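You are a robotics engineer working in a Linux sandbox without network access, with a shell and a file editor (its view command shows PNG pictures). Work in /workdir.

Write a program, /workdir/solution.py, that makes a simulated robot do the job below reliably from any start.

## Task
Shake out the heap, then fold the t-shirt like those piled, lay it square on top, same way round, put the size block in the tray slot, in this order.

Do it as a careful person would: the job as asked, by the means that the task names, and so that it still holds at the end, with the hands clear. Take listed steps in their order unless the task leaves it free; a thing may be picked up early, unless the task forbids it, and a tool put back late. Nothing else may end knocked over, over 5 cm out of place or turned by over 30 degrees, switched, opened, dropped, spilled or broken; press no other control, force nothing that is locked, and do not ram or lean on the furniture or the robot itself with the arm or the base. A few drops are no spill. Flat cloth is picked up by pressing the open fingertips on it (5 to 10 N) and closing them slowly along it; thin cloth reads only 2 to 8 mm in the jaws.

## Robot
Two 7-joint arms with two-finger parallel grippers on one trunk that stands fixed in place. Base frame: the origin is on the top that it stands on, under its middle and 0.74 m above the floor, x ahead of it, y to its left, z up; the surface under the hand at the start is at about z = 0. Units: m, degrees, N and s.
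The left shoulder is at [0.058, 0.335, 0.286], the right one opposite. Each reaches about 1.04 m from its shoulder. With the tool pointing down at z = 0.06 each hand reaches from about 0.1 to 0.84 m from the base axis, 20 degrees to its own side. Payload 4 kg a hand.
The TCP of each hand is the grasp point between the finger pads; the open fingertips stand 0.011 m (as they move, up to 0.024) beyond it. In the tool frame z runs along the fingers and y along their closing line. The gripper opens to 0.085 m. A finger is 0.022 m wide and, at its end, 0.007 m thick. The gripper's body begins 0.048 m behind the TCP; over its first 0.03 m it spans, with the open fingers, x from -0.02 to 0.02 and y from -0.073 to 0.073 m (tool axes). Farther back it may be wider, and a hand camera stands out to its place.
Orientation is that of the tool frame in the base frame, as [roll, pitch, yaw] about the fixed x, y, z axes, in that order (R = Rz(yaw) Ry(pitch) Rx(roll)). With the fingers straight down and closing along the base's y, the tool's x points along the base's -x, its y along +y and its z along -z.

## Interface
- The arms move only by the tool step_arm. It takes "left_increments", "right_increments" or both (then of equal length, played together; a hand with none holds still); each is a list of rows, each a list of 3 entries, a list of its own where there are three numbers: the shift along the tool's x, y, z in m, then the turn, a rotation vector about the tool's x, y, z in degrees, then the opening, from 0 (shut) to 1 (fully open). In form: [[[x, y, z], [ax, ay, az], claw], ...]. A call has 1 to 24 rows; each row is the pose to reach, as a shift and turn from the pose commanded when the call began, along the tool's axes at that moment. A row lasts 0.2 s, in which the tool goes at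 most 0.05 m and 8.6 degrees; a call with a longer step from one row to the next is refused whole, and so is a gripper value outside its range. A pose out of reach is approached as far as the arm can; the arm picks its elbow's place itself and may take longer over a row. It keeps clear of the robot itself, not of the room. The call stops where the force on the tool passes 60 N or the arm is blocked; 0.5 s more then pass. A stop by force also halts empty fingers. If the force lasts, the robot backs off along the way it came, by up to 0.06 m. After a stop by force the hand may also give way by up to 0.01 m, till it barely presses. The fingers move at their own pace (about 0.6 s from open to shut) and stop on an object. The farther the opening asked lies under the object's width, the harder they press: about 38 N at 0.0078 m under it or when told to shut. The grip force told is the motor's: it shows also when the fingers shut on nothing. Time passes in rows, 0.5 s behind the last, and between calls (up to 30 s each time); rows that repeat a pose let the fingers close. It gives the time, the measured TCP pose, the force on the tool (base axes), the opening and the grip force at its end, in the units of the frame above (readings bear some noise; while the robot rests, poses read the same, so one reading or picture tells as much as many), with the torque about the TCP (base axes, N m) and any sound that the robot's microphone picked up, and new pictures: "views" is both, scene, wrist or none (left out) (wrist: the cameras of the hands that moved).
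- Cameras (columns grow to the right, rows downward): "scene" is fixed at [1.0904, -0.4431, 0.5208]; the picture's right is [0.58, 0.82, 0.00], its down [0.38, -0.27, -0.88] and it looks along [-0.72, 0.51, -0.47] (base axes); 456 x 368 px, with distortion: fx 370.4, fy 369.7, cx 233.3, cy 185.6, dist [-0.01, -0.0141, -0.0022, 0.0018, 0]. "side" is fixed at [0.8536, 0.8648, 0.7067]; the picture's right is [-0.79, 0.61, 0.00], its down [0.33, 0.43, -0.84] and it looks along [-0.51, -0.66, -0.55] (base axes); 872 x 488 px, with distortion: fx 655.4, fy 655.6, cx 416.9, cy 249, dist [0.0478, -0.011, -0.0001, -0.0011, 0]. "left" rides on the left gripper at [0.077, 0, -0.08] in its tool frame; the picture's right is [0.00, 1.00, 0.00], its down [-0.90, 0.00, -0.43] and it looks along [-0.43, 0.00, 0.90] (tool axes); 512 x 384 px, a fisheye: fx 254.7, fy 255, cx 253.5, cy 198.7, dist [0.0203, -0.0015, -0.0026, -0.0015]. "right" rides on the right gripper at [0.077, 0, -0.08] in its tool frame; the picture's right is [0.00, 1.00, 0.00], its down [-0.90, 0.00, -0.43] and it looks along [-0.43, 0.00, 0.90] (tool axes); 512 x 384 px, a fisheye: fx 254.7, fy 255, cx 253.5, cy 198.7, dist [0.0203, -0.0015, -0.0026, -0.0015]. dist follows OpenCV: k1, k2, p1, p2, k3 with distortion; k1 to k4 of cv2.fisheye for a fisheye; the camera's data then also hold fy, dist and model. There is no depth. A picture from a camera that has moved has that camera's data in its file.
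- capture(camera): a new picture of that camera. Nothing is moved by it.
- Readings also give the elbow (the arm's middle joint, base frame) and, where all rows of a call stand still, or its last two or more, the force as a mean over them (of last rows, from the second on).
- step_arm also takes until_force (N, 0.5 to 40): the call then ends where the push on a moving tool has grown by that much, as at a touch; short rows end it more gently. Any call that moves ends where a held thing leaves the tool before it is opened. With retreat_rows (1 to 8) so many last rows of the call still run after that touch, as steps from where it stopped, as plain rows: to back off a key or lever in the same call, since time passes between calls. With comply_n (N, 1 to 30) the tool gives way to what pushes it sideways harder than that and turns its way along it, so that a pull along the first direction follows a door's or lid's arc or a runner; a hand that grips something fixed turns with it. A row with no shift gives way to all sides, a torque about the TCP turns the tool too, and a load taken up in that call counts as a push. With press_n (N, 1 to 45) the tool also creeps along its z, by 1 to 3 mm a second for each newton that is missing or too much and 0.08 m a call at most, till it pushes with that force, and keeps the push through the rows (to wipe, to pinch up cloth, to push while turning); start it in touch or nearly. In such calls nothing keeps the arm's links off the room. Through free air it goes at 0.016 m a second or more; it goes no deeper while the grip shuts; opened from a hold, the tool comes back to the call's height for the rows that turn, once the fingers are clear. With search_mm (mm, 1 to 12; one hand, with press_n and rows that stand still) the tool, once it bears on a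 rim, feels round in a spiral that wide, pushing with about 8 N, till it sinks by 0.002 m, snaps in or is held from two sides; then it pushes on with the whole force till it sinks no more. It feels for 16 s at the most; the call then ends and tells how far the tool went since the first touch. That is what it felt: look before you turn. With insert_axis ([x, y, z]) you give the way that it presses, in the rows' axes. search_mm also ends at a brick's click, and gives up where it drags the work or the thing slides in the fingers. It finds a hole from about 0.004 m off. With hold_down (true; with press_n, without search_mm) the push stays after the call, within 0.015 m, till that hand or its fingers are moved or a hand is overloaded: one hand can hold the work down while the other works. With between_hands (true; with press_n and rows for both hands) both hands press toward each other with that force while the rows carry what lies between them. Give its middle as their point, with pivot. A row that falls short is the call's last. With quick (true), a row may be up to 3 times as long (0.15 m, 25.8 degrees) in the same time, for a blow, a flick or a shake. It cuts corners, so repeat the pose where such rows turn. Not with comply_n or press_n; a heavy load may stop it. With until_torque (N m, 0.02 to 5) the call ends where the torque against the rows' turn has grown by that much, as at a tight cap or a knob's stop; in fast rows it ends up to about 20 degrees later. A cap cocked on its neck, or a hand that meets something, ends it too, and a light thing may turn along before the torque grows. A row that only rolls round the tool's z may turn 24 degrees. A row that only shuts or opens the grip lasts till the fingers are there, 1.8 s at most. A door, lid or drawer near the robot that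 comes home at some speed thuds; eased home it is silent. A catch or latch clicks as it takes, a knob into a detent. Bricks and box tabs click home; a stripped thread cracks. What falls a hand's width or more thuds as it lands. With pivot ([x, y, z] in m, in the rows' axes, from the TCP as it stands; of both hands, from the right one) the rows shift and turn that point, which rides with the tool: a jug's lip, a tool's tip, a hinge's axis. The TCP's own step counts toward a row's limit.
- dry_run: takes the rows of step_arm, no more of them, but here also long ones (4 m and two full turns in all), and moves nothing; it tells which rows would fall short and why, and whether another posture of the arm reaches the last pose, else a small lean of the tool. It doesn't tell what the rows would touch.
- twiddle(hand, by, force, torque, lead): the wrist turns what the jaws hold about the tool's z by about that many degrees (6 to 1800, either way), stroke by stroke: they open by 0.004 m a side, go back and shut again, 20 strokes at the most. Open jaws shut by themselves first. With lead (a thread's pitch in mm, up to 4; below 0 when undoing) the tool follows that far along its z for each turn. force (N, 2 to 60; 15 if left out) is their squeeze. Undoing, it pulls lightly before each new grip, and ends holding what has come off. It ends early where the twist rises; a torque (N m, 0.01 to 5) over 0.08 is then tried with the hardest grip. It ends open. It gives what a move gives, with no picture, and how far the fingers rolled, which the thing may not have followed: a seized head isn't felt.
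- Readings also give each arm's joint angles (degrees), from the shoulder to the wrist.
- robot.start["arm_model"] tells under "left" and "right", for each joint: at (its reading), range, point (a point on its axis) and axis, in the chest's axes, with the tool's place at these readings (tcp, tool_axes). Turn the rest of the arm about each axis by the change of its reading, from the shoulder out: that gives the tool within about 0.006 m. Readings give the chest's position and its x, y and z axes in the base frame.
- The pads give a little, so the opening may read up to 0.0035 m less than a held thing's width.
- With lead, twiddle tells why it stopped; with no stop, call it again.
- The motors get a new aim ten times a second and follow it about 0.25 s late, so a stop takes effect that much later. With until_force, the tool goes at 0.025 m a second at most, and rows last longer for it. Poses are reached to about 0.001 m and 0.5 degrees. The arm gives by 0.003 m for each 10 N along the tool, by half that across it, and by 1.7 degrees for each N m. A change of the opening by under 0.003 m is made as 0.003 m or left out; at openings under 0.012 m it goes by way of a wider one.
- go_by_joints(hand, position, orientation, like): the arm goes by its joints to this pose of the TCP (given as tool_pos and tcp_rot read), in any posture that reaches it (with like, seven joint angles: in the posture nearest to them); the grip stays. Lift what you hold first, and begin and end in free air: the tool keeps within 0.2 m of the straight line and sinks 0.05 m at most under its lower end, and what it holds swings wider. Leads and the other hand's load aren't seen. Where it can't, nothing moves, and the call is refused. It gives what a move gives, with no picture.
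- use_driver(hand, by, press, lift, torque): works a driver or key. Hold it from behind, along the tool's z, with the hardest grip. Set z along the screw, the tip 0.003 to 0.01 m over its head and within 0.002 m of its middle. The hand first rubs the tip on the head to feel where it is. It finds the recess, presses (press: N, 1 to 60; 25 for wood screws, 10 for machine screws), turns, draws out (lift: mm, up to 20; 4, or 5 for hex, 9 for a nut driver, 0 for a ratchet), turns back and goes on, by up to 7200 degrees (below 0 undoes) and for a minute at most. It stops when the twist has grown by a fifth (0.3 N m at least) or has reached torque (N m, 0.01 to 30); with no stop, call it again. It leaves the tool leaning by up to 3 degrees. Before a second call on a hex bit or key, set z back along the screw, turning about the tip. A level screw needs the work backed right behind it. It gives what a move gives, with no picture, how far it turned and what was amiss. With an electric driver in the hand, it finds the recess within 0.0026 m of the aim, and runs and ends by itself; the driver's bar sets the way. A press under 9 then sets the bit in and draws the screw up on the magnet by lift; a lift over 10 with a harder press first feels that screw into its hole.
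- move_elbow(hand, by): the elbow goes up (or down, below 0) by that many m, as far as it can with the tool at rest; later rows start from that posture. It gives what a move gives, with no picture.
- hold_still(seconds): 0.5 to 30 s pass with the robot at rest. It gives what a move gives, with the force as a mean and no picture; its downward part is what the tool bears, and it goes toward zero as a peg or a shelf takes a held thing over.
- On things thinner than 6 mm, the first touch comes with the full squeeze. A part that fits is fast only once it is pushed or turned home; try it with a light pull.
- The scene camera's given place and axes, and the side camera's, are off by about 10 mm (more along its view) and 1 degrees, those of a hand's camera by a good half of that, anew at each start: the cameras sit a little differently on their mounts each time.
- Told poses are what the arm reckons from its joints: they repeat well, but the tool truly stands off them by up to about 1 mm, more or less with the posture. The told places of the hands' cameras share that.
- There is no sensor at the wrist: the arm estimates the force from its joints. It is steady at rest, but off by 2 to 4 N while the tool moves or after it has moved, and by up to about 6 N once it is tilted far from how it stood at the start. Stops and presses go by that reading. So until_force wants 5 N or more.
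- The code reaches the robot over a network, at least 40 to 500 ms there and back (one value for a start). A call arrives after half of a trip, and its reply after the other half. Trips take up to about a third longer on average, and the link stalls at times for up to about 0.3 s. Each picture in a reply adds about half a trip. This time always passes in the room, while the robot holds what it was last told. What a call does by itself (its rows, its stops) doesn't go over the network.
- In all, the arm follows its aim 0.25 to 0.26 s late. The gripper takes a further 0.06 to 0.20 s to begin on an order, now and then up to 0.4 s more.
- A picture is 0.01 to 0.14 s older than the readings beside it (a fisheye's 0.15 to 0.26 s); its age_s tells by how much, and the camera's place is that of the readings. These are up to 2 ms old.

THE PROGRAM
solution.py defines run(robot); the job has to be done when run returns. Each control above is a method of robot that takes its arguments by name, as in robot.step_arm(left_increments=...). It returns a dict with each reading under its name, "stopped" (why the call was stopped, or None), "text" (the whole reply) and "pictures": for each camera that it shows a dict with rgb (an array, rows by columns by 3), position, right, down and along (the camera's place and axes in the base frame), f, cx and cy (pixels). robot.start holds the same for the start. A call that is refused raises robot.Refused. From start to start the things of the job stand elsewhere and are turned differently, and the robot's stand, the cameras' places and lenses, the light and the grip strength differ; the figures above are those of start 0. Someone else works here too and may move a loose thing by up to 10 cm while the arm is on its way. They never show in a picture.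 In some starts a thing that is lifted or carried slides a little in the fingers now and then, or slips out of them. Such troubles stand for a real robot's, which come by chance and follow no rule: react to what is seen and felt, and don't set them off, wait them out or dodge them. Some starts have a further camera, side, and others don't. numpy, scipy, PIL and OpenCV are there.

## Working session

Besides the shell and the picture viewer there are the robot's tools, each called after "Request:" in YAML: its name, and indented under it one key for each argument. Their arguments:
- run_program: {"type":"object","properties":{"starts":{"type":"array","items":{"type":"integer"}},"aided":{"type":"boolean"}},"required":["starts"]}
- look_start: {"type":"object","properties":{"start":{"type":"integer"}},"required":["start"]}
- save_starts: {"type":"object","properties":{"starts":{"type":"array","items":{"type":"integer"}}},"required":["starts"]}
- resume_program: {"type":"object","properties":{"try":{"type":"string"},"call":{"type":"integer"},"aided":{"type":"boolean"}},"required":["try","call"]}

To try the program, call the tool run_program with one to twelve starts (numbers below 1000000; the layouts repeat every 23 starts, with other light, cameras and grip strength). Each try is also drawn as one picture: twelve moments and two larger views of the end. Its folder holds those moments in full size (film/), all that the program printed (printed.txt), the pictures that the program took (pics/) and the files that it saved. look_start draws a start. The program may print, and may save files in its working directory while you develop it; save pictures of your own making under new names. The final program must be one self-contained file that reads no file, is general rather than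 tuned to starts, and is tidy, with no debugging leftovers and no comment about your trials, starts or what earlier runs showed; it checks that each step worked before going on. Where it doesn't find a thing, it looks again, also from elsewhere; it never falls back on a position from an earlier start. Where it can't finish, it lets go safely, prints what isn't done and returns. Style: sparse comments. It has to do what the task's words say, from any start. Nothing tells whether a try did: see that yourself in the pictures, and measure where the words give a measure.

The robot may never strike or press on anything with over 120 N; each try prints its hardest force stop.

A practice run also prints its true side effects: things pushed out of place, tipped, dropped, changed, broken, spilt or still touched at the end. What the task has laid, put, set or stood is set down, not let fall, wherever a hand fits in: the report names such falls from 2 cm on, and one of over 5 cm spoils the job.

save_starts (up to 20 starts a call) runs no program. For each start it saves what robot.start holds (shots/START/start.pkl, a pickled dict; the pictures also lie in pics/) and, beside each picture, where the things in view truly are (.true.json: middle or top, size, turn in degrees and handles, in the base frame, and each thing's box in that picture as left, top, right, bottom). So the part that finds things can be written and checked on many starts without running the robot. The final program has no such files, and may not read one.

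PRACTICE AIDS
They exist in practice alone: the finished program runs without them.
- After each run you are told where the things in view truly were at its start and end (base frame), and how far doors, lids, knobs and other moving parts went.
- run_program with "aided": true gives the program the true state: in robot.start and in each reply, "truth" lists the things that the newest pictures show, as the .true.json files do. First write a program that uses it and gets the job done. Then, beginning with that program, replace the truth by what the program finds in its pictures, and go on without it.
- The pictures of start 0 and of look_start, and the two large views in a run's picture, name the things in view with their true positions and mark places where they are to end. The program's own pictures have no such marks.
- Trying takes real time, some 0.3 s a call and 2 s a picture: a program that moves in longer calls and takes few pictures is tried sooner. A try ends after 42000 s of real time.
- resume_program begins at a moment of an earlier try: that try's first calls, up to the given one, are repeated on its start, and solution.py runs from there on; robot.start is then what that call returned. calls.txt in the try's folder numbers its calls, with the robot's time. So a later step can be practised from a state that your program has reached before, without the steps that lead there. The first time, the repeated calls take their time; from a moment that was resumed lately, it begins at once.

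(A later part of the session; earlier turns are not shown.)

```bash
cd /workdir && cat src/f_handling.py src/g_shirt.py
```

```text
# ---------------------------------------------------------------- handling cloth

class ClothHands:
    def __init__(self, cell):
        self.cell, self.arms = cell, cell.arms
        corners = cell.tray.world(TRAY_HALF * [(1, 1), (1, -1), (-1, 1), (-1, -1)])
        self.lane = max(corners[:, 1].max() + 0.27, 0.0)  # the y along which the table is free

    def shut(self):
        return [hand for hand in HANDS if self.arms.claw[hand] == 0]

    def see(self, xy, z=0.006, distance=0.55):
        """The shirt, from above."""
        cell = self.cell
        places = [(0.42, 0.35), (0.42, 0.0), (0.42, 0.65)]
        for _ in range(5):
            view = cell.look("left", xy + 0.07 * distance * unit(xy - SHOULDER["left"]), distance)
            cloth = find_cloth(view, cell.table, cell.tray, xy, z)
            if cloth and norm(cloth.centre - xy) < 0.11:
                return cloth
            if not cloth and not places:
                break
            xy = cloth.centre if cloth else np.array(places.pop(0))
        raise Trouble("the shirt was not found")

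    def find_room(self, cloth, outline, wish):
        """The frame near the wished one in which this outline has the table to itself."""
        cell = self.cell
        free = ROOM.closed(cell.bare | cloth.view.mask("table", ROOM, 0.0) | (cloth.depth(ROOM.xy) > -0.015), 0.01)
        free &= (cell.table > 0) & (box_distance(cell.tray.local(ROOM.xy), TRAY_HALF) > 0)
        if cell.block:
            free &= box_distance(cell.block.local(ROOM.xy), BLOCK[:2] / 2) > 0.01
        room, outline = ROOM.depth(free), resample(outline, 0.02)

        def cost(frame):
            tight = max(0.03 - ROOM.sample(room, frame.world(outline), -1).min(), 0)
            return 15 * tight + norm((frame.origin - wish.origin) * (2, 1)) + abs(frame.angle - wish.angle) / 200

        return min((Frame(wish.origin + (x, y), wish.angle + turn) for x in np.arange(-0.05, 0.08, 0.01)
                    for y in np.arange(-0.045, 0.35, 0.015) for turn in (-10, 0, 10)), key=cost)

    def move(self, pace=1.0, **ways):
        require(self.arms.move(pace, **ways), "an arm was stopped")
        require(all(map(self.arms.holds, self.shut())), "the shirt slipped from the fingers")

    def take(self, grips, stops=(), z=0.004, opening=0.5, press=7, yaws=None):
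        """Pinch the cloth at these frames, closing along their x, with the wrists turned to suit the stops to come."""
        for hand in set(HANDS) - set(grips) - set(self.shut()):
            if norm(self.arms.pose(hand)[:2] - grips[OTHER[hand]].origin) < 0.45:
                self.move(2.3, **{hand: self.cell.rest(hand)})
        stages = [{hand: np.r_[grip.origin, z, 0] for hand, grip in grips.items()}]
        for frame, height in stops:
            line = grips["left"].origin - grips["right"].origin
            turn = nearest(frame.angle + 90 - heading(line), 0)
            stages.append({hand: np.r_[frame.world((0, SIDE[hand] * norm(line) / 2)), height, turn] for hand in HANDS})
        poses, _ = self.arms.choose(stages, {hand: grip.angle for hand, grip in grips.items()}, yaws=yaws)
        self.arms.pinch(poses, opening, press)
        require(all(map(self.arms.holds, self.shut())), "the pinch caught no cloth")

    def release(self, hands, onwards=(0.0, 0.0), opening=0.4):
        """Open, brush on a little so that the pinched cloth falls flat, and rise."""
        ways = {}
        for hand in hands:
            pose = self.arms.pose(hand)
            brushed = np.r_[pose[:2] + onwards, pose[2] + 0.003, pose[3:6], opening]
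            clear = back_off(brushed, 0.045)
            ways[hand] = [at(claw=opening), at(), brushed, clear, at(z=max(clear[2], 0.135), lean=pose[4:6])]
        self.arms.move(**ways)

    def put_down(self):
        """Let go; a shirt that hangs from a hand is first lowered onto the free part of the table."""
        keeper = next((hand for hand in HANDS if self.arms.holds(hand) and self.arms.pose(hand)[2] > 0.08), None)
        self.release([hand for hand in HANDS if hand != keeper])
        if keeper:
            self.arms.move(2, **{keeper: [at(z=0.45), at((0.33, self.lane), 0.45)], OTHER[keeper]: self.cell.rest(OTHER[keeper])})
            self.arms.move(**{keeper: at((0.5, self.lane + 0.05), 0.05)})
            self.release([keeper], opening=0.7)

    def span(self):
        """The frame midway between the hands, with the left one on its left, and half their distance."""
        left, right = self.arms.pair()[:, :2]
        return Frame((left + right) / 2, heading(left - right) - 90), norm(left - right) / 2

    def carry(self, stops, half, pace=1.0, roll=0.0):
        """Take both hands through these (frame, height), half to each side of the frame, the fingers rolled inwards."""
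        start = self.span()[0].angle
        self.move(pace, **{hand: [at(frame.world((0, SIDE[hand] * half)), z, self.arms.pose(hand)[3] + nearest(frame.angle - start, 0),
                                     lean=roll * ray(frame.angle - SIDE[hand] * 90)) for frame, z in stops]
                           for hand in HANDS})


# ---------------------------------------------------------------- shaking the shirt out

class Spreading(ClothHands):
    """From a heap to the shirt lying flat on its back."""

    HOLD = np.array([-0.043, 0.13])  # where a shoulder is pinched, from the neck

    def grab(self, cloth):
        """Take the shirt by its middle with the left hand."""
        for _ in range(3):
            if len(cloth.points) * cloth.grid.step ** 2 > 0.05:
                break
            pose = self.arms.choose([{"left": np.r_[cloth.centre, 0.076, 0]}])[0]["left"]
            self.move(2.3, left=at(pose[:2], 0.17, pose[3], 0.8, pose[4:6]))
            self.arms.move(left=[np.r_[pose[:6], 0.8], at(claw=0), at()])
            if self.arms.holds("left"):
                return
            before, cloth = cloth.centre, self.see(cloth.centre, 0.04)
            if norm(cloth.centre - before) < 0.015:
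                break
        middle = cloth.points[cloth.depth(cloth.points).argmax()]
        self.take({"left": Frame(middle, easy_yaw("left", middle) + 90)}, z=0.006)

    def trail(self, hand, length):
        """Let the shirt hang from this hand and draw it out on the table; the other hand takes its far tip."""
        other, side = OTHER[hand], SIDE[hand]
        end = self.lane + side * 0.25
        self.move(2.3, **{hand: [at(z=0.22), at((0.4, end - side * length), length + 0.026)], other: [at(z=0.3), self.cell.rest(other)]})
        around = np.array([0.41, end - side * 0.7 * length])
        self.move(**{hand: [at((0.4, end - side * (length - 0.08)), length - 0.024), at((0.4, end), 0.046)],
                     other: [at(), self.cell.viewpoint(other, around - (0, side * 0.1), 0.45)]})
        cloth = find_cloth(self.cell.snap(other), self.cell.table, self.cell.tray, around)
        require(cloth, "the trailed shirt was not seen")
        self.take_tip(other, cloth, cloth.farthest(self.arms.pose(hand)[:2]))

    def take_tip(self, hand, cloth, tip):
        inwards = cloth.inwards(tip)
        self.take({hand: Frame(tip + 0.018 * inwards, heading(inwards) + 90)})

    def shake_and_lay(self, first, last, length, half):
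        """Lift the shirt in both hands, shake it and draw it onto the table from the first frame to the last."""
        z, middle = length + 0.03, Frame(np.array([0.42, self.lane + 0.02]), last.angle)
        way = np.sign(first.local(last.origin)[0])
        up, down = (middle.moved(0.07), z + 0.05), (middle.moved(-0.04), z - 0.03)
        self.carry([(self.span()[0], 0.12), (middle, z)], half, 1.8)
        self.carry([up, up, down, down, up, up, (first, z), (first, z)], half, 2.3)
        self.carry([(first.moved(way * 0.05), z - 0.05), (last, 0.018)], half)
        self.release(HANDS, way * 0.015 * ray(last.angle))

    def open_up(self):
        """With one end in the right hand, find the opposite corner and lay the shirt out between the two."""
        self.trail("right", 0.45)
        first = Frame(np.array([0.22, self.lane]), 0.0)
        self.shake_and_lay(first, first.moved(0.4), 0.32, self.span()[1] + 0.007)
        return self.see(first.world((0.27, -0.03)))

    def is_face_up(self, neck):
        view = self.cell.look("left", neck.world((-0.03, 0)), 0.26)
        return collar_strength(view, neck, 0.004) > 0.008

    def lay_flat(self, cloth, neck, left_side):
        """Take the shirt by its shoulders, shake it and lay it on its back, the collar towards the robot."""
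        down, out = self.HOLD
        grips = {hand: neck.moved(down, SIDE[hand] * left_side * out, SIDE[hand] * left_side * 22) for hand in HANDS}
        goal = self.find_room(cloth, (both_sides(HALF_OUTLINE) + (LENGTH / 2, 0)) * (-1, 0.9), Frame(np.array([0.44, 0.05]), 18))
        first, last, length = goal.moved(LENGTH / 2 + 0.04), goal.moved(-LENGTH / 2 - down), LENGTH + down
        self.take(grips, [(first, length), (last, 0.02)])
        self.shake_and_lay(first, last, length, out + 0.006)
        return self.see(goal.origin), goal.moved(-LENGTH / 2, 0, 180)

    def run(self, cloth):
        """Gives the flat shirt and its neck."""
        for _ in range(4):
            neck, miss = cloth.fit(TOP_EDGE)
            if miss > 0.0035:
                self.grab(cloth)
                self.trail("left", 0.33)
                self.release(["left"], opening=0.7)
                cloth = self.open_up()
                continue
            left_side = -1 if self.is_face_up(neck) else 1
            if abs(nearest(neck.angle + 90 * (1 - left_side), 0)) > 75:
                self.take_tip("right", cloth, cloth.nearest(neck.world(HALF_OUTLINE[6] * (1, -left_side))))
                cloth = self.open_up()
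                continue
            cloth, neck = self.lay_flat(cloth, neck, left_side)
            neck, miss = cloth.fit(np.r_[NECK_EDGE, HEM_EDGE], neck)
            if miss < 0.005 and self.is_face_up(neck):
                return cloth, neck
        raise Trouble("the shirt could not be laid flat")


# ---------------------------------------------------------------- folding and stacking

class Folding(ClothHands):
    WIDTH, FOLDED = 0.174, 0.212
    IN_PADS = 0.017  # so much of a pinched crease is between the fingers
    INSET, ROLL = 0.03, 0

    def zigzag(self, goal, floor):
        """The stops that lay a shirt, hung by one side crease, down one way and back over itself."""
        turn = 0.16 - 1.5 * self.WIDTH - self.IN_PADS
        return [(goal.moved(turn + 0.23), floor + 0.37), (goal.moved(turn), floor + 0.16), (goal.moved(self.WIDTH / 2 - 0.015), floor + 0.02)]

    def fold_sides(self, cloth, neck):
        """Lift the shirt along one side's crease, so that this side hangs behind the front.

        Laid down one way and then back, the front comes to lie over both sides. Gives the strip's neck.
        """
        half, hem = self.WIDTH / 2, cloth.fit(HEM_EDGE, neck)[0]
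        neck = cloth.fit(NECK_EDGE, neck)[0]
        grips = {"right": neck.moved(-0.025, half, 90), "left": hem.moved(0.018 - LENGTH, half, 90)}
        outline = both_sides(np.array([(0.11, 0), (0.11, 0.22), (-0.12, 0.22), (-0.12, 0)]))
        goal = self.find_room(cloth, outline, Frame(np.array([0.46, 0.0]), -60))
        stops = self.zigzag(goal, 0.0)
        self.take(grips, stops)
        start, reach = self.span()
        reach += 0.003
        self.carry([(start, 0.12), stops[0]], reach, 1.5)
        self.carry([(stops[0][0], stops[0][1] + dz) for dz in (0.05, 0.05, -0.01, -0.01, 0.05, 0.05, 0, 0, 0, 0, 0)], reach, 2)
        self.carry(stops[1:], reach, 0.65)
        self.release(HANDS, 0.02 * ray(goal.angle), 0.3)
        return goal.moved(0, -reach - 0.024, -90)

    def take_strip(self, neck, stops):
        """Pinch all layers of the strip at both ends of the crease that halves it."""
        for opening in (0.65, 0.8, 0.8):
            strip = self.see(neck.world((-LENGTH / 2, 0)), 0.008, 0.48)
            box, size = box_around(strip.points)
            neck, miss = strip.fit(NECK_EDGE[np.abs(NECK_EDGE[:, 1]) < 0.066], neck)
            self.check_strip(strip, box, size, neck, miss)
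            crease = Frame(neck.origin, nearest(box.angle, neck.angle, 180) + 180).moved(self.FOLDED)
            local = crease.local(strip.points)
            across = local[np.abs(local[:, 0]) < 0.015, 1]
            grips = {"left": crease.moved(0, across.max() - self.INSET), "right": crease.moved(0, across.min() + self.INSET)}
            self.take(grips, stops, 0.006, opening, 9, yaws=180)
            if min(map(self.arms.width, HANDS)) > 0.0052:
                return
            self.release(HANDS)
        raise Trouble("the pinch did not catch all layers")

    def check_strip(self, strip, box, size, neck, miss):
        require(np.abs(size - (LENGTH + 0.018, self.WIDTH + 0.008)).max() < 0.025 and miss < 0.004
                and abs(box.local(neck.origin)[1]) < 0.022, "the sides were not folded neatly")

    def stack(self, neck):
        """Lift the strip across its middle, which folds it in half, and draw it onto the pile."""
        self.cell.look_at_pile()
        last, length = self.cell.pile.moved(-0.085, 0, 180), self.FOLDED - self.IN_PADS + 0.014
        first, z = last.moved(-length - 0.02), PILE_Z + length + 0.02
        self.take_strip(neck, [(first, z), (last, PILE_Z + 0.025)])
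        start, half = self.span()
        self.carry([(start, 0.1), (start, z)], half + 0.002, 0.8, self.ROLL)
        self.carry([(first, z)] * 3, half + 0.002, 1.0, self.ROLL)
        self.carry([(first.moved(0.02), z - 0.025), (last, PILE_Z + 0.025)], half + 0.002, 0.6, self.ROLL)
        self.release(HANDS, 0.02 * ray(last.angle), 0.35)

    def flaws(self):
        """How far the stacked shirt is off: its size, its edges and its collar."""
        cell = self.cell
        pile = Frame(cell.tray.local(cell.pile.origin), cell.pile.angle - cell.tray.angle)
        view = cell.look("right", cell.pile.origin, 0.42)
        cell.refresh_tray(view)
        cell.pile = cell.tray.moved(*pile.origin, pile.angle)
        points = stack_outline(view, cell.tray, PILE_Z + 0.012)
        require(points is not None, "the pile was not seen")
        local = cell.pile.local(points)
        low, high = local.min(0), local.max(0)
        middle = (low[1] + high[1]) / 2
        collars = [collar_strength(view, cell.pile.moved(high[0] - 0.014, middle + side), PILE_Z + 0.02) for side in (-0.024, 0, 0.024)]
        return low, high, high - low, len(points) * 0.0015 ** 2 / (high - low).prod(), collars

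    def take_off(self):
        """Bring the shirt from the pile back to the table."""
        self.take({"right": self.cell.pile.moved(-0.03)}, z=PILE_Z + 0.012, opening=0.65)
        self.move(right=at(z=0.15))
        self.put_down()
```

```bash
cd /workdir && cat src/h_block.py src/z_dev.py src/x4.py; cat dev/lg.py dev/dry.py; ls; ls tries 2>/dev/null | tail -30
```

```text
# ---------------------------------------------------------------- the size block

class BlockWork:
    GRIP_Z = 0.0105  # the fingertips stay above the slot's rim

    def __init__(self, cell):
        self.cell, self.arms = cell, cell.arms

    def slot(self):
        return self.cell.tray.moved(SLOT_OFFSET, turn=90)

    def find(self):
        cell = self.cell
        places = [(cell.block.origin, 0.3, 0)] if cell.block else []
        places += [(cell.tray.world((-0.2, 0)), 0.45, turn) for turn in (0, 70)]
        places += [(cell.tray.origin, 0.5, -60), (np.array([0.42, 0.1]), 0.5, 0), (np.array([0.25, -0.1]), 0.45, -70)]
        for xy, distance, turn in places:
            cell.block = find_block(cell.look("right", xy, distance, turn), xy, distance)
            if cell.block:
                return cell.block
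        raise Trouble("the size block was not found")

    def grip_pose(self, block):
        """The pose for gripping the block across, from which the slot can be reached too."""
        slot, best = self.slot(), []
        for shift in (0.0, 0.015, -0.015):
            for half_turn in (0, 180):
                turn = nearest(slot.angle - block.angle, 0, 180)
                turn -= half_turn * np.sign(turn)
                stages = [{"right": np.r_[block.world((shift, 0)), self.GRIP_Z, 0]},
                          {"right": np.r_[slot.world((shift, 0)), self.GRIP_Z, turn]}]
                poses, cost = self.arms.choose(stages, {"right": block.angle + 90}, yaws=180)
                best.append((cost + 60 * abs(shift), poses["right"], turn))
        _, pose, turn = min(best, key=lambda option: option[0])
        pose[2] += 0.011 * np.sin(np.radians(norm(pose[4:6])))
        pose[6] = 0.62
        return pose, turn

    def pick_up(self, block):
        """Gives the gripping pose, the block's frame at that moment and the turn to the slot."""
        for _ in range(3):
            pose, turn = self.grip_pose(block)
            above = back_off(pose, 0.06)
            self.arms.move(2, right=[at(above[:2], 0.16, above[3], above[6], above[4:6]), above, at()])
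            seen = find_block(self.cell.snap("right"), block.origin, 0.17)
            if not seen:
                return None
            still = norm(seen.origin - block.origin) < 0.008 and abs(nearest(seen.angle - block.angle, 0, 180)) < 6
            block = self.cell.block = seen
            if still:
                pose, turn = self.grip_pose(block)
                if not self.arms.move(right=[back_off(pose, 0.03)]) or not self.arms.move(right=pose, until_force=10):
                    return None
                self.arms.move(right=[at(claw=0.2), at()])
                return (self.arms.pose("right"), block, turn) if self.gripped() else None
        return None

    def gripped(self):
        return abs(self.arms.width("right") - BLOCK[1]) < 0.006

    def set_down(self, grip, block, turn):
        """Lower the block into the slot; says whether it went down to the slot's floor."""
        cell, arms = self.cell, self.arms
        held = Frame(grip[:2], grip[3])
        offset, lean = held.local(block.origin) * (1, 0), Frame(np.zeros(2), grip[3]).local(grip[4:6])

        def over_slot(height, along=0.0, across=0.0):
            slot = self.slot().moved(along, across)
            hand = Frame(np.zeros(2), nearest(slot.angle, grip[3] + turn, 180))
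            return at(slot.origin - hand.world(offset), grip[2] + SLOT_Z + height, hand.angle, None, hand.world(lean))

        arms.move(right=[back_off(grip, 0.04), at(z=0.15, lean=grip[4:6]), over_slot(0.14), at()])
        for across in (0.0, 0.003, -0.003, 0.0):
            if not self.gripped():
                return False
            view = cell.snap("right")
            if not cell.refresh_tray(view):
                return False
            pose = arms.pose("right")
            end = block_end(view, Frame(pose[:2], pose[3]), pose[2] - grip[2] + BLOCK[2])
            if end:
                offset = np.array([BLOCK[0] / 2 - end, 0])
            arms.move(right=[over_slot(0.1, 0, across), over_slot(0.02, 0, across)])
            arms.move(0.25, right=over_slot(-0.003, 0, across), until_force=6)
            if arms.pose("right")[2] < grip[2] + SLOT_Z + 0.005:
                return True
            arms.move(right=[over_slot(0.14), at()])
        return False

    def let_go(self):
        pose = self.arms.pose("right")
        self.arms.move(right=[at(claw=0.52), at()])
        self.arms.move(right=[at(z=pose[2] + 0.04, lean=pose[4:6]), at(z=0.16, lean=pose[4:6])])

    def is_home(self):
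        slot = self.slot()
        view = self.cell.look("right", slot.origin, 0.3)
        self.cell.refresh_tray(view)
        block = find_block(view, slot.origin, 0.2, BLOCK[2] + SLOT_Z)
        self.cell.block = block or self.cell.block
        corners = block and self.slot().local(block.world(BLOCK[:2] / 2 * [(1, 1), (1, -1), (-1, 1), (-1, -1)]))
        return bool(block) and (np.abs(corners) < (0.057, 0.024)).all()

    def run(self):
        cell = self.cell
        self.arms.boxes = FIXED + [(cell.pile, cell.pile_size / 2, PILE_Z + 0.03)]
        for _ in range(5):
            held = self.pick_up(self.find())
            if held and not self.set_down(*held) and self.gripped():
                grip = held[0]
                self.arms.move(right=[at(grip[:2], 0.15, grip[3], None, grip[4:6]), back_off(grip, 0.02)])
                self.arms.move(0.25, right=grip, until_force=6)
            self.let_go()
            if held and self.is_home():
                return
            cell.look_at_pile()
        raise Trouble("the size block is not in the slot")


# ======== practice harness ========
import time as _time, pickle as _pickle, sys as _sys, traceback as _tb
np.set_printoptions(precision=3, suppress=True, linewidth=200)
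class Spy:
    def __init__(s, robot):
        s.robot=robot; s.start=robot.start; s.Refused=robot.Refused; s.r=robot.start
        s.f=open('log.txt','w'); s.n=0; s.t0=_time.time(); s.shots=[]; s.truth=robot.start.get('truth'); s.arms=None
    def who(s):
        f=_sys._getframe(2); names=[]
        while f and len(names)<3:
            if f.f_code.co_name not in('play','move','snap','<lambda>','<listcomp>','<genexpr>','call','run','main'): names.append(f.f_code.co_name)
            f=f.f_back
        return '<'.join(names[:2])
    def log(s,*a): print('[%d|%.1f|%.0f]'%(s.n,s.r['t'],_time.time()-s.t0),*a,file=s.f,flush=True)
    def __getattr__(s,name):
        def call(**kw):
            tag=s.who(); r=getattr(s.robot,name)(**kw); s.n+=1
            if name=='dry_run': return r
            if r.get('truth') is not None and r.get('pictures'): s.truth=r['truth']
            if 't' in r: s.r=r
            if name=='capture':
                c=kw['camera']; s.shots.append(dict(tag=tag,cam=c,pic=r['pictures'][c],truth=s.truth,n=s.n,pair=s.arms.pair() if s.arms else None)); s.log('capture',c,tag,'#%d'%(len(s.shots)-1))
                return r
            rows=max(len(kw.get(h+'_increments',())) for h in HANDS)
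            s.log(name if name!='step_arm' else '',tag,'(%d)'%rows,{k:v for k,v in kw.items() if k in('quick','press_n','until_force')} or '',(r['stopped'] or '')[:150],[l[:200] for l in r['text'].split('\n') if ':' not in l[:24] and 'allow a turn' not in l and not l.startswith('stopped')] or '')
            if s.arms:
                s.arms.state=r
                for h in HANDS:
                    if h+'_increments' in kw or kw.get('hand')==h:
                        print('      ',h[0],np.round(s.arms.pose(h),3).tolist(),'F',r[h+'_ft_force'],'w',r[h+'_gripper_width'],'j',np.round(r[h+'_joint angles']).astype(int).tolist(),file=s.f,flush=True)
            if name=='step_arm':
                for cam in s.watch(tag,kw):
                    try: q=s.robot.capture(camera=cam); s.n+=1
                    except Exception: continue
                    if q.get('truth') is not None: s.truth=q['truth']
                    s.shots.append(dict(tag='w:'+tag,cam=cam,pic=q['pictures'][cam],truth=s.truth,n=s.n,pair=s.arms.pair())); s.log('watch',cam,'#%d'%(len(s.shots)-1))
                if _time.time()-s.t0>s.limit: s.limit=1e9; raise TimeoutError
            return r
        return call
    limit=1e9
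    def watch(s,tag,kw): return ()
    def tell(s,tag=''):
        x=s.thing('orange club t-shirt'); s.log('TRUTH',tag,x and {k:v for k,v in x.items() if k not in('name','box')}); s.dump()
    def dump(s): _pickle.dump(s.shots,open('shots.pkl','wb'))
    def thing(s,name):
        for T in [x['truth'] for x in s.shots[::-1]]+[s.start.get('truth')]:
            for x in T or ():
                if x['name']==name: return x
def which(robot):
    p=robot.start['left_tool_pos']
    return min(STARTS,key=lambda k:np.abs(np.array(STARTS[k])-p).sum())
STARTS= {0: [0.4202, 0.6242, 0.3153], 1: [0.4425, 0.5938, 0.2784], 2: [0.4624, 0.5318, 0.3555], 3: [0.3779, 0.4682, 0.3587], 4: [0.4295, 0.618, 0.3079], 5: [0.3978, 0.504, 0.2855], 6: [0.4101, 0.2081, 0.3095], 7: [0.4567, 0.0523, 0.3743], 8: [0.4461, 0.4774, 0.3491], 9: [0.4457, 0.441, 0.2718], 10: [0.4974, 0.4381, 0.2675], 11: [0.3979, 0.4256, 0.3387], 12: [0.4529, 0.0787, 0.3181], 13: [0.5007, 0.2119, 0.2717], 14: [0.4436, 0.4398, 0.3303], 15: [0.4, 0.4824, 0.3402], 16: [0.3844, 0.4951, 0.3615], 17: [0.4144, 0.6281, 0.2821], 18: [0.3609, 0.4555, 0.3503], 19: [0.4901, 0.4232, 0.3024], 20: [0.3685, 0.5077, 0.3395], 21: [0.4018, 0.4884, 0.2966], 22: [0.4994, 0.5185, 0.3106], 23: [0.4718, 0.4886, 0.3033], 24: [0.4215, 0.6237, 0.2968], 25: [0.411, 0.4879, 0.2919], 26: [0.5025, 0.5768, 0.2779], 27: [0.4324, 0.4541, 0.3694], 28: [0.451, 0.6019, 0.3016], 29: [0.4368, 0.1439, 0.3098], 30: [0.4565, 0.0513, 0.375], 31: [0.4295, 0.3334, 0.273], 32: [0.4598, 0.4262, 0.3708], 33: [0.4288, 0.4571, 0.3425], 34: [0.4906, 0.56, 0.3103], 35: [0.4522, 0.0832, 0.3242], 36: [0.457, 0.2947, 0.3615], 37: [0.523, 0.5482, 0.2676], 38: [0.4474, 0.4395, 0.3557], 39: [0.4003, 0.4823, 0.3202]}

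# A: width, inset, roll      B: width
VAR={17:('A',0.174,0.025,20), 2:('A',0.174,0.047,0), 7:('A',0.174,0.036,0), 9:('A',0.174,0.036,25), 15:('A',0.16,0.028,0), 12:('A',0.162,0.03,20),
     22:('A',0.174,0.025,35), 13:('A',0.18,0.045,25),
     1:('B',0.178,0.21), 5:('B',0.17,0.205), 0:('B',0.17,0.21), 19:('B',0.178,0.205)}
def watch(tag,kw):
    if tag.startswith('carry<stack'): return ('scene',)
    if tag.startswith('carry<order_two'): return ('scene','side')
    return ()
def order_two(F,spy,cloth,neck):
    hem=cloth.fit(HEM_EDGE,neck)[0]
    crease=Frame(neck.origin,heading(hem.world((-LENGTH,0))-neck.origin)).moved(F.FOLDED)
    goal=F.find_room(cloth,both_sides(np.array([(0.12,0),(0.12,0.17),(-0.14,0.2),(-0.14,0)])),Frame(np.array([0.44,0.1]),-20))
    last,length=goal.moved(0.085),F.FOLDED-F.IN_PADS+0.014
    first,z=last.moved(-length-0.03),length+0.02
    F.take({h:crease.moved(0,SIDE[h]*0.128) for h in HANDS},[(first,z),(last,0.02)],0.004,0.5,8)
    start,half=F.span()
    F.carry([(start,0.1),(first,z),(first,z),(first,z)],half+0.003,0.9)
    F.carry([(first.moved(0.02),z-0.025),(last,0.02)],half+0.003,0.6)
    F.release(HANDS,0.02*ray(last.angle),0.35)
    cloth=F.see(goal.origin,0.008,0.48); spy.tell('half')
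    L=goal.local(cloth.points); far=L[L[:,0]>L[:,0].max()-0.07]; box,size=box_around(goal.world(far))
    ang=nearest(box.angle+90,goal.angle,180); end=Frame(box.origin,ang).moved(size[1]/2)
    x=spy.thing('orange club t-shirt'); neck=Frame(np.array(x['neck'][:2]),ang+180); c=F.WIDTH/2
    spy.log('half',end,size,neck,end.local(neck.origin))
    goal=F.cell.pile.moved(0,0,-90); stops=F.zigzag(goal.moved(0,-0.006),PILE_Z)
    F.take({'left':neck.moved(-0.04,-c,90),'right':end.moved(-0.024,c,90)},stops,0.006,0.65,9)
    start,reach=F.span(); reach+=0.002
    F.carry([(start,0.12),(start,0.38),stops[0]],reach,1.3)
    F.carry([(stops[0][0],stops[0][1]+dz) for dz in (0.04,0.04,-0.01,-0.01,0,0,0,0,0)],reach,2)
    F.carry(stops[1:2],reach,0.65)
    F.carry([(stops[2][0],stops[2][1]+0.005)],reach,0.65)
    F.release(HANDS,0.02*ray(goal.angle),0.35)
def run(robot):
    k=which(robot); spy=Spy(robot); cell=Cell(spy); A=spy.arms=cell.arms; spy.watch=watch; spy.limit=9000
    var=VAR[k]
    try:
        cell.survey(); spy.log('tray',cell.tray,'pile',cell.pile,cell.pile_size,'block',cell.block,'mount',cell.mount['right']*1000,cell.mount['left']*1000)
        _pickle.dump((cell.table,cell.bare,tuple(cell.tray),tuple(cell.pile),cell.mount),open('maps.pkl','wb'))
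        S=Spreading(cell); F=Folding(cell)
        F.check_strip=lambda strip,box,size,neck,miss:(spy.tell('strip'),spy.log('strip',size,miss,box.local(neck.origin)))
        for _ in range(3):
            try:
                cloth,neck=S.run(S.see(np.array([0.38,0.47]),0.04)); spy.tell('flat')
                F.WIDTH=var[1]
                if var[0]=='A':
                    F.INSET,F.ROLL=var[2:]
                    F.stack(F.fold_sides(cloth,neck))
                else:
                    F.FOLDED=var[2]; order_two(F,spy,cloth,neck)
                break
            except Trouble as e: spy.log('TROUBLE',e); print(e); S.put_down()
        r=F.flaws(); spy.log('flaws',r); print(r); spy.capture(camera='scene'); spy.capture(camera='side'); spy.tell('stacked')
        spy.limit=1e9
        if k in (15,22,12) and _time.time()-spy.t0<7500:
            F.take_off(); S.see(np.array([0.38,0.47]),0.04)
        else: BlockWork(cell).run()
        print('done')
    except Exception:
        spy.log(_tb.format_exc()); print('EXC')
    spy.dump()
import sys,re
run=sys.argv[1]; lo=int(sys.argv[2]) if len(sys.argv)>2 else 0; hi=int(sys.argv[3]) if len(sys.argv)>3 else 9999
out=[]
for l in open(f'/workdir/runs/{run}/log.txt'):
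    l=l.rstrip()
    m=re.match(r'\[(\d+)\|',l)
    if m: n=int(m[1])
    if not lo<=n<=hi or ' watch ' in l or ' capture ' in l or 'TRUTH' in l: continue
    if m: out.append(re.sub(r"np.float64\((-?\d+\.\d)\d*\)",r"\1",l).replace("{'quick': True}",'q').replace("{'press_n': 7}",'P')[:230].strip())
    elif re.match(r'       [lr] \[',l):
        v=eval(l[l.index('['):l.index(']')+1]); F=l[l.index('F ')+2:l.index(' w ')].replace(' ',''); w=float(l[l.index(' w ')+3:l.index(' j ')])
        out[-1]+=' |%s %.0f %.0f %.0f y%.0f L%.0f,%.0f F%s w%.1f'%(l.strip()[0],v[0]*1e3,v[1]*1e3,v[2]*1e3,v[3],v[4],v[5],F,w*1e3)+(l[l.index(' j '):].replace(' ','') if '-j' in sys.argv else '')
    elif 'File' not in l and not l.startswith('    '): out.append(l[:200])
print('\n'.join(out))
"""Runs solution.py on the kinematic fake with scripted silhouettes."""
import sys,os,pickle,numpy as np,cv2,time
sys.path[:0]=['/workdir','/workdir/dev']
from fake import Fake
import solution as M
os.makedirs('/tmp/dry',exist_ok=True); os.chdir('/tmp/dry')
def go(k,ref):
    def survey(c):
        tb,bare,tray,pile=pickle.load(open(f'/workdir/runs/010_start{ref}/maps.pkl','rb'))[:4]
        c.table,c.bare,c.tray,c.pile,c.pile_size=tb,bare|((tb>0)&(M.ROOM.xy[...,1]>0.2)&(M.ROOM.xy[...,0]>0.13)),M.Frame(*tray),M.Frame(*pile),np.array([0.217,0.179])
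        for h in M.HANDS: c.arms.unwind(h,(0.5,0.42 if h=='left' else -0.3),0.4)
    M.Cell.survey=survey
    st={}
    def poly(view,P,around):
        g=M.Grid(around,0.55,0.002); m=np.zeros(g.xy.shape[:2],np.uint8)
        cv2.fillPoly(m,[np.round((P-g.corner)/g.step)[:,::-1].astype(np.int32)],1); return M.Cloth(view,g,m>0)
    def find_cloth(view,table,tray,around,z=0.006):
        names=[]; f=sys._getframe(1)
        while f: names.append(f.f_code.co_name); f=f.f_back
        F=M.Frame(np.array(around,float),0); O=M.both_sides(M.HALF_OUTLINE); box=lambda a,b:np.array([(a,b),(a,-b),(-a,-b),(-a,b)])
        if 'trail' in names: return poly(view,F.world(box(0.05,0.11)),around)
        if 'open_up' in names: return poly(view,F.moved(-0.07,-0.07,-147).world(np.array([p for p in O if p[0]>-0.3]+[(-0.3,0)][:0])),around)
        if 'lay_flat' in names: return poly(view,st['room'].moved(-0.21,0,180).world(O),around)
        if 'order_two' in names:
            P=O.copy(); P[:,0]=np.clip(P[:,0],-0.21,1); N=st['room'].moved(-0.11,0,180); R.truth[:]=[dict(name='orange club t-shirt',neck=[*N.origin,0])]
            return poly(view,N.world(P),around)
        if 'take_strip' in names:
            P=O.copy(); P[:,1]=np.clip(P[:,1],-0.093,0.093); return poly(view,st['room'].moved(0,-0.215,-90).world(P),around)
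        return poly(view,F.world(box(0.09,0.07)),around)
    M.find_cloth=find_cloth
    M.Spreading.is_face_up=lambda s,n:(s.cell.look('left',n.world((-0.03,0)),0.26),abs(M.nearest(n.angle,0))>90)[1]
    M.which=lambda r:k
    M.Cell.look_at_pile=lambda c:c.look('right',c.tray.origin,0.42)
    M.Folding.flaws=lambda f:(f.cell.look('right',f.cell.pile.origin,0.42),0)[1]
    M.BlockWork.run=lambda b:0
    if not hasattr(M,'FR'): M.FR=M.ClothHands.find_room
    def fr(s,*a): st['room']=M.FR(s,*a); costs.append('[%.2f %.2f %.0f]'%(*st['room'].origin,st['room'].angle)); return st['room']
    M.ClothHands.find_room=fr
    ch=M.Arms.choose
    def choose(s,*a,**kw):
        r=ch(s,*a,**kw); costs.append('%.0f(%s)'%(r[1],','.join('%.0f'%M.norm(p[4:6]) for p in r[0].values()))); return r
    costs=[]; M.Arms.choose=choose
    t=time.time(); R=Fake(k); M.run(R); M.Arms.choose=ch
    print(k,'robot s %.0f'%R.r['t'],'cpu %.0f'%(time.time()-t),' '.join(costs))
    L=open('log.txt').read()
    if 'Traceback' in L: print(L[L.index('Traceback'):][-1500:])
for a in sys.argv[1:]:
    k,_,ref=a.partition(':'); go(int(k),int(ref or k))
dev
mk.sh
out
pics
runs
shots
solution.py
src
start0
```

```bash
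cd /workdir && ls runs | tail -14; for s in 0 1 2 5 7 9 12 13 15 17 19 22; do echo "== $s"; grep -h "flaws\|TROUBLE\| strip " runs/012_start$s/log.txt | cut -c1-400 | sed 's/np.float64//g'; done
```

```text
011_start7
011_start9
012_start0
012_start1
012_start12
012_start13
012_start15
012_start17
012_start19
012_start2
012_start22
012_start5
012_start7
012_start9
== 0
[85|196.8|6263]  look<flaws (9) {'quick': True}  
[86|196.8|6266] capture right look<flaws #30
[86|196.8|6266] flaws (array([-0.108, -0.114]), array([0.128, 0.102]), array([0.236, 0.216]), (0.8391793519033738), [np.float32(0.0098904045), np.float32(0.01328281), np.float32(2.5365967e-05)])
== 1
[85|222.2|6890]  look<flaws (9) {'quick': True}  
[86|222.2|6893] capture right look<flaws #30
[86|222.2|6893] flaws (array([-0.108, -0.103]), array([0.122, 0.1  ]), array([0.23 , 0.203]), (0.9232055210098069), [np.float32(0.014984497), np.float32(0.0137224905), np.float32(-0.0013884305)])
== 2
[67|170.0|4305] TRUTH strip {'centre': [0.437, 0.117, 0.008], 'corners': [[0.598, 0.295, 0.002], [0.232, 0.092, 0.009], [0.315, -0.053, 0.011], [0.677, 0.153, 0.004]], 'top_z': 0.025, 'own_corners': [[0.651, 0.202, 0.002], [0.606, 0.268, 0.002], [0.382, 0.011, 0.001], [0.302, 0.111, 0.009]], 'lies_open': 0.5, 'neck': [0.271, 0.011, 0.002]}
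[67|170.0|4305] strip [0.437 0.179] 0.0009491422285433641 [-0.206 -0.007]
[78|205.2|6033]  look<flaws (10) {'quick': True}  
[79|205.2|6037] capture right look<flaws #22
[79|205.2|6037] flaws (array([-0.128, -0.097]), array([0.115, 0.105]), array([0.243, 0.202]), (0.8701209939279215), [np.float32(-0.0005884284), np.float32(0.02055244), np.float32(0.0030376862)])
== 5
[85|211.8|6349]  look<flaws (9) {'quick': True}  
[86|211.8|6352] capture right look<flaws #30
[86|211.8|6353] flaws (array([-0.106, -0.096]), array([0.124, 0.113]), array([0.23 , 0.209]), (0.8783406843327793), [np.float32(0.014026455), np.float32(0.008927349), np.float32(-0.00081202097)])
== 7
[67|172.3|5086] TRUTH strip {'centre': [0.404, -0.016, 0.007], 'corners': [[0.548, 0.177, 0.004], [0.194, -0.045, 0.003], [0.283, -0.183, 0.015], [0.643, 0.023, 0.009]], 'top_z': 0.023, 'own_corners': [[0.626, 0.064, 0.002], [0.593, 0.116, 0.002], [0.352, -0.138, 0.001], [0.287, -0.021, 0.01]], 'lies_open': 0.51, 'neck': [0.233, -0.113, 0.002]}
[67|172.3|5086] strip [0.442 0.179] 0.0008427748070396423 [-0.206 -0.001]
[78|206.6|6732]  look<flaws (12) {'quick': True}  
[79|206.6|6735] capture right look<flaws #22
[79|206.6|6735] flaws (array([-0.122, -0.094]), array([0.103, 0.096]), array([0.225, 0.19 ]), (0.9019093713299863), [np.float32(0.021484418), np.float32(-0.002056244), np.float32(-0.0008809699)])
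== 9
[89|215.9|6766] TRUTH strip {'centre': [0.485, 0.153, 0.008], 'corners': [[0.633, 0.34, 0.002], [0.277, 0.118, 0.004], [0.369, -0.015, 0.01], [0.725, 0.191, 0.004]], 'top_z': 0.023, 'own_corners': [[0.701, 0.243, 0.002], [0.67, 0.285, 0.002], [0.439, 0.04, 0.002], [0.353, 0.144, 0.012]], 'lies_open': 0.5, 'neck': [0.316, 0.055, 0.002]}
[89|215.9|6766] strip [0.436 0.174] 0.0009808180302073978 [-0.205  0.001]
[100|245.7|7687]  look<flaws (10) {'quick': True}  
[101|245.7|7688] capture right look<flaws #25
[101|245.7|7689] flaws (array([-0.116, -0.089]), array([0.115, 0.099]), array([0.23 , 0.188]), (0.882864302826424), [np.float32(0.015804654), np.float32(0.02047183), np.float32(-0.002889554)])
== 12
[67|190.9|4717] TRUTH strip {'centre': [0.444, -0.012, 0.008], 'corners': [[0.596, 0.178, 0.012], [0.24, -0.044, 0.002], [0.321, -0.178, 0.01], [0.682, 0.029, 0.01]], 'top_z': 0.024, 'own_corners': [[0.65, 0.087, 0.002], [0.629, 0.123, 0.002], [0.4, -0.128, 0.002], [0.316, -0.02, 0.005]], 'lies_open': 0.49, 'neck': [0.276, -0.113, 0.002]}
[67|190.9|4717] strip [0.436 0.173] 0.0011213635441311833 [-0.205 -0.007]
[78|227.0|6510]  look<flaws (12) {'quick': True}  
[79|227.0|6513] capture right look<flaws #22
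[79|227.0|6513] flaws (array([-0.12 , -0.084]), array([0.116, 0.086]), array([0.236, 0.17 ]), (0.9123792648873065), [np.float32(0.010225757), np.float32(0.021872118), np.float32(-0.0007421265)])
== 13
[65|188.0|4735] TRUTH strip {'centre': [0.448, -0.015, 0.007], 'corners': [[0.589, 0.18, 0.006], [0.238, -0.042, 0.011], [0.325, -0.184, 0.014], [0.687, 0.022, 0.012]], 'top_z': 0.022, 'own_corners': [[0.664, 0.068, 0.002], [0.628, 0.134, 0.002], [0.397, -0.13, 0.001], [0.318, -0.021, 0.005]], 'lies_open': 0.52, 'neck': [0.276, -0.112, 0.002]}
[65|188.0|4735] strip [0.438 0.185] 0.0009590421204883116 [-0.207 -0.005]
[76|217.9|6277]  look<flaws (11) {'quick': True}  
[77|217.9|6280] capture right look<flaws #21
[77|217.9|6281] flaws (array([-0.118, -0.089]), array([0.11 , 0.088]), array([0.228, 0.177]), (0.9023570329225333), [np.float32(0.005870752), np.float32(0.02313785), np.float32(0.0008588565)])
== 15
[67|172.6|4451] TRUTH strip {'centre': [0.484, 0.111, 0.008], 'corners': [[0.633, 0.297, 0.003], [0.277, 0.086, 0.009], [0.362, -0.057, 0.009], [0.725, 0.15, 0.008]], 'top_z': 0.025, 'own_corners': [[0.693, 0.21, 0.002], [0.668, 0.242, 0.002], [0.426, 0.012, 0.001], [0.369, 0.109, 0.008]], 'lies_open': 0.49, 'neck': [0.317, 0.008, 0.002]}
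[67|172.6|4451] strip [0.432 0.173] 0.000890129517939639 [-0.206 -0.008]
[78|201.6|5806]  look<flaws (10) {'quick': True}  
[79|201.6|5810] capture right look<flaws #22
[79|201.6|5810] flaws (array([-0.12 , -0.093]), array([0.11, 0.1 ]), array([0.23 , 0.193]), (0.8817514049339049), [np.float32(-4.3383887e-05), np.float32(0.013958726), np.float32(-0.00042421845)])
== 17
[67|162.9|4500] TRUTH strip {'centre': [0.435, 0.121, 0.008], 'corners': [[0.581, 0.307, 0.013], [0.227, 0.088, 0.008], [0.315, -0.046, 0.01], [0.676, 0.159, 0.003]], 'top_z': 0.024, 'own_corners': [[0.649, 0.206, 0.002], [0.62, 0.254, 0.002], [0.386, 0.009, 0.001], [0.303, 0.116, 0.007]], 'lies_open': 0.5, 'neck': [0.262, 0.026, 0.002]}
[67|162.9|4500] strip [0.439 0.177] 0.0010781706468864934 [-0.206  0.001]
[78|192.8|5901]  look<flaws (9) {'quick': True}  
[79|192.8|5903] capture right look<flaws #22
[79|192.8|5904] flaws (array([-0.114, -0.093]), array([0.117, 0.091]), array([0.231, 0.184]), (0.9047835969420179), [np.float32(0.013471809), np.float32(0.02244916), np.float32(-0.0021913648)])
== 19
[85|199.4|6177]  look<flaws (9) {'quick': True}  
[86|199.4|6179] capture right look<flaws #30
[86|199.4|6180] flaws (array([-0.114, -0.102]), array([0.121, 0.098]), array([0.235, 0.199]), (0.9088492548449552), [np.float32(0.0023928408), np.float32(0.009323723), np.float32(-0.0004222804)])
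== 22
[67|200.8|5403] TRUTH strip {'centre': [0.404, 0.213, 0.007], 'corners': [[0.547, 0.396, 0.013], [0.2, 0.195, 0.006], [0.283, 0.042, 0.014], [0.645, 0.25, 0.002]], 'top_z': 0.026, 'own_corners': [[0.618, 0.3, 0.002], [0.581, 0.354, 0.002], [0.349, 0.103, 0.001], [0.273, 0.207, 0.012]], 'lies_open': 0.51, 'neck': [0.234, 0.114, 0.002]}
[67|200.8|5403] strip [0.436 0.18 ] 0.0008355851558998243 [-0.205  0.   ]
[78|235.1|6929]  look<flaws (8) {'quick': True}  
[79|235.1|6932] capture right look<flaws #22
[79|235.1|6932] flaws (array([-0.117, -0.087]), array([0.109, 0.094]), array([0.226, 0.181]), (0.913938043054522), [np.float32(-0.0020054455), np.float32(0.025372999), np.float32(-0.0010155282)])
```

```bash
cd /workdir && python dev/lg.py 012_start5 | grep -n "" | sed -n '/flaws/,$p' | cut -c1-220; ls runs/012_start5 runs/012_start5/film; cat runs/012_start5/printed.txt
```

```text
57:[85|211.8|6349]  look<flaws (9) q |l 359 680 360 y-150 L-0,-0 F[-1.9,-1.8,0.3] w85.1 |r 508 -150 315 y-158 L-0,-0 F[0.5,0.8,-0.8] w85.1
58:[86|211.8|6353] flaws (array([-0.106, -0.096]), array([0.124, 0.113]), array([0.23 , 0.209]), 0.8, [np.float32(0.014026455), np.float32(0.008927349), np.float32(-0.00081202097)])
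59:[89|216.5|6372]  look<find (4) q |l 361 680 360 y-150 L0,0 F[-1.4,-0.3,0.0] w85.1 |r 298 -162 197 y-145 L0,0 F[1.5,-0.3,-1.2] w85.1
60:[91|219.3|6384]  pick_up<<module> (6) q |r 331 -141 70 y-90 L-0,-0 F[1.2,0.6,-0.4] w52.8
61:[93|221.1|6393]  pick_up<<module> (1) |r 331 -142 40 y-90 L0,0 F[1.1,1.1,-1.2] w52.8
62:[94|223.1|6401]  pick_up<<module> (1) {'until_force': 10} |r 332 -142 11 y-90 L0,0 F[0.3,0.1,-0.4] w52.8
63:[95|224.7|6408]  pick_up<<module> (2) |r 332 -143 11 y-90 L0,0 F[0.5,0.2,-0.2] w34.0
64:[96|226.2|6416]  set_down<<module> (13)  stopped in row 4 (right hand): the held thing left the tool; the commanded pose is now the measured one |r 333 -142 134 y-90 L0,0 F[-0.6,1.1,0.2] w16.7
65:[97|228.3|6422]  let_go<<module> (2) |r 332 -143 133 y-90 L0,0 F[0.1,0.9,-0.2] w44.1
66:[98|229.6|6426]  let_go<<module> (2) |r 332 -142 160 y-90 L0,0 F[0.4,1.2,-0.4] w44.1
67:[99|231.8|6433]  look<is_home (6) q |l 360 681 360 y-150 L-0,-0 F[-0.5,0.3,0.6] w85.1 |r 651 -145 196 y-162 L-0,-0 F[0.9,1.0,-0.5] w85.1
68:[101|234.0|6442]  look<look_at_pile (3) q |l 360 680 360 y-150 L-0,-0 F[0.5,0.2,0.2] w85.1 |r 532 -150 316 y-159 L0,0 F[0.7,0.6,0.2] w85.1
69:[103|237.1|6455]  look<find (4) q |l 360 679 360 y-150 L0,0 F[-1.1,-0.4,-0.1] w85.1 |r 300 -164 196 y-145 L-0,0 F[1.3,0.0,-1.1] w85.1
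70:[105|240.1|6469]  pick_up<<module> (7) q |r 323 -137 71 y-80 L0,0 F[-0.7,-0.7,-0.5] w52.8
71:[107|241.8|6476]  pick_up<<module> (1) |r 324 -140 40 y-80 L-0,0 F[0.4,0.5,0.0] w52.8
72:[108|243.8|6483]  pick_up<<module> (1) {'until_force': 10} |r 325 -141 11 y-80 L-0,0 F[2.6,-0.2,0.8] w52.8
73:[109|245.4|6490]  pick_up<<module> (2) |r 325 -141 11 y-80 L0,-0 F[1.2,0.3,1.1] w34.0
74:[110|248.9|6508]  set_down<<module> (13) |r 689 -133 153 y-86 L0,-0 F[0.8,-0.5,-1.0] w34.0
75:[112|250.9|6519]  set_down<<module> (3) |r 687 -136 35 y-86 L0,-0 F[-0.4,0.3,-0.7] w34.0
76:[113|252.7|6529]  set_down<<module> (2) {'until_force': 6} |r 687 -135 15 y-86 L0,-0 F[-1.5,0.5,4.1] w34.0
77:[114|254.5|6543]  let_go<<module> (2) |r 687 -135 15 y-86 L0,-0 F[-0.2,0.2,-0.9] w44.1
78:[115|256.9|6555]  let_go<<module> (4) |r 688 -135 156 y-86 L-0,-1 F[-0.5,0.7,0.4] w44.1
79:[116|259.1|6563]  look<is_home (6) q |l 359 680 360 y-150 L0,0 F[-1.2,-0.2,-0.2] w85.1 |r 651 -144 196 y-163 L0,-0 F[-0.1,0.0,-0.9] w85.1
runs/012_start5:
calls.txt
film
film.png
log.txt
maps.pkl
pics
printed.txt
shots.pkl
solution.py

runs/012_start5/film:
00_0s.png
01_22s.png
02_45s.png
03_65s.png
04_84s.png
05_103s.png
06_135s.png
07_160s.png
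08_189s.png
09_202s.png
10_225s.png
11_260s.png
(array([-0.106, -0.096]), array([0.124, 0.113]), array([0.23 , 0.209]), np.float64(0.8783406843327793), [np.float32(0.014026455), np.float32(0.008927349), np.float32(-0.00081202097)])
done
```

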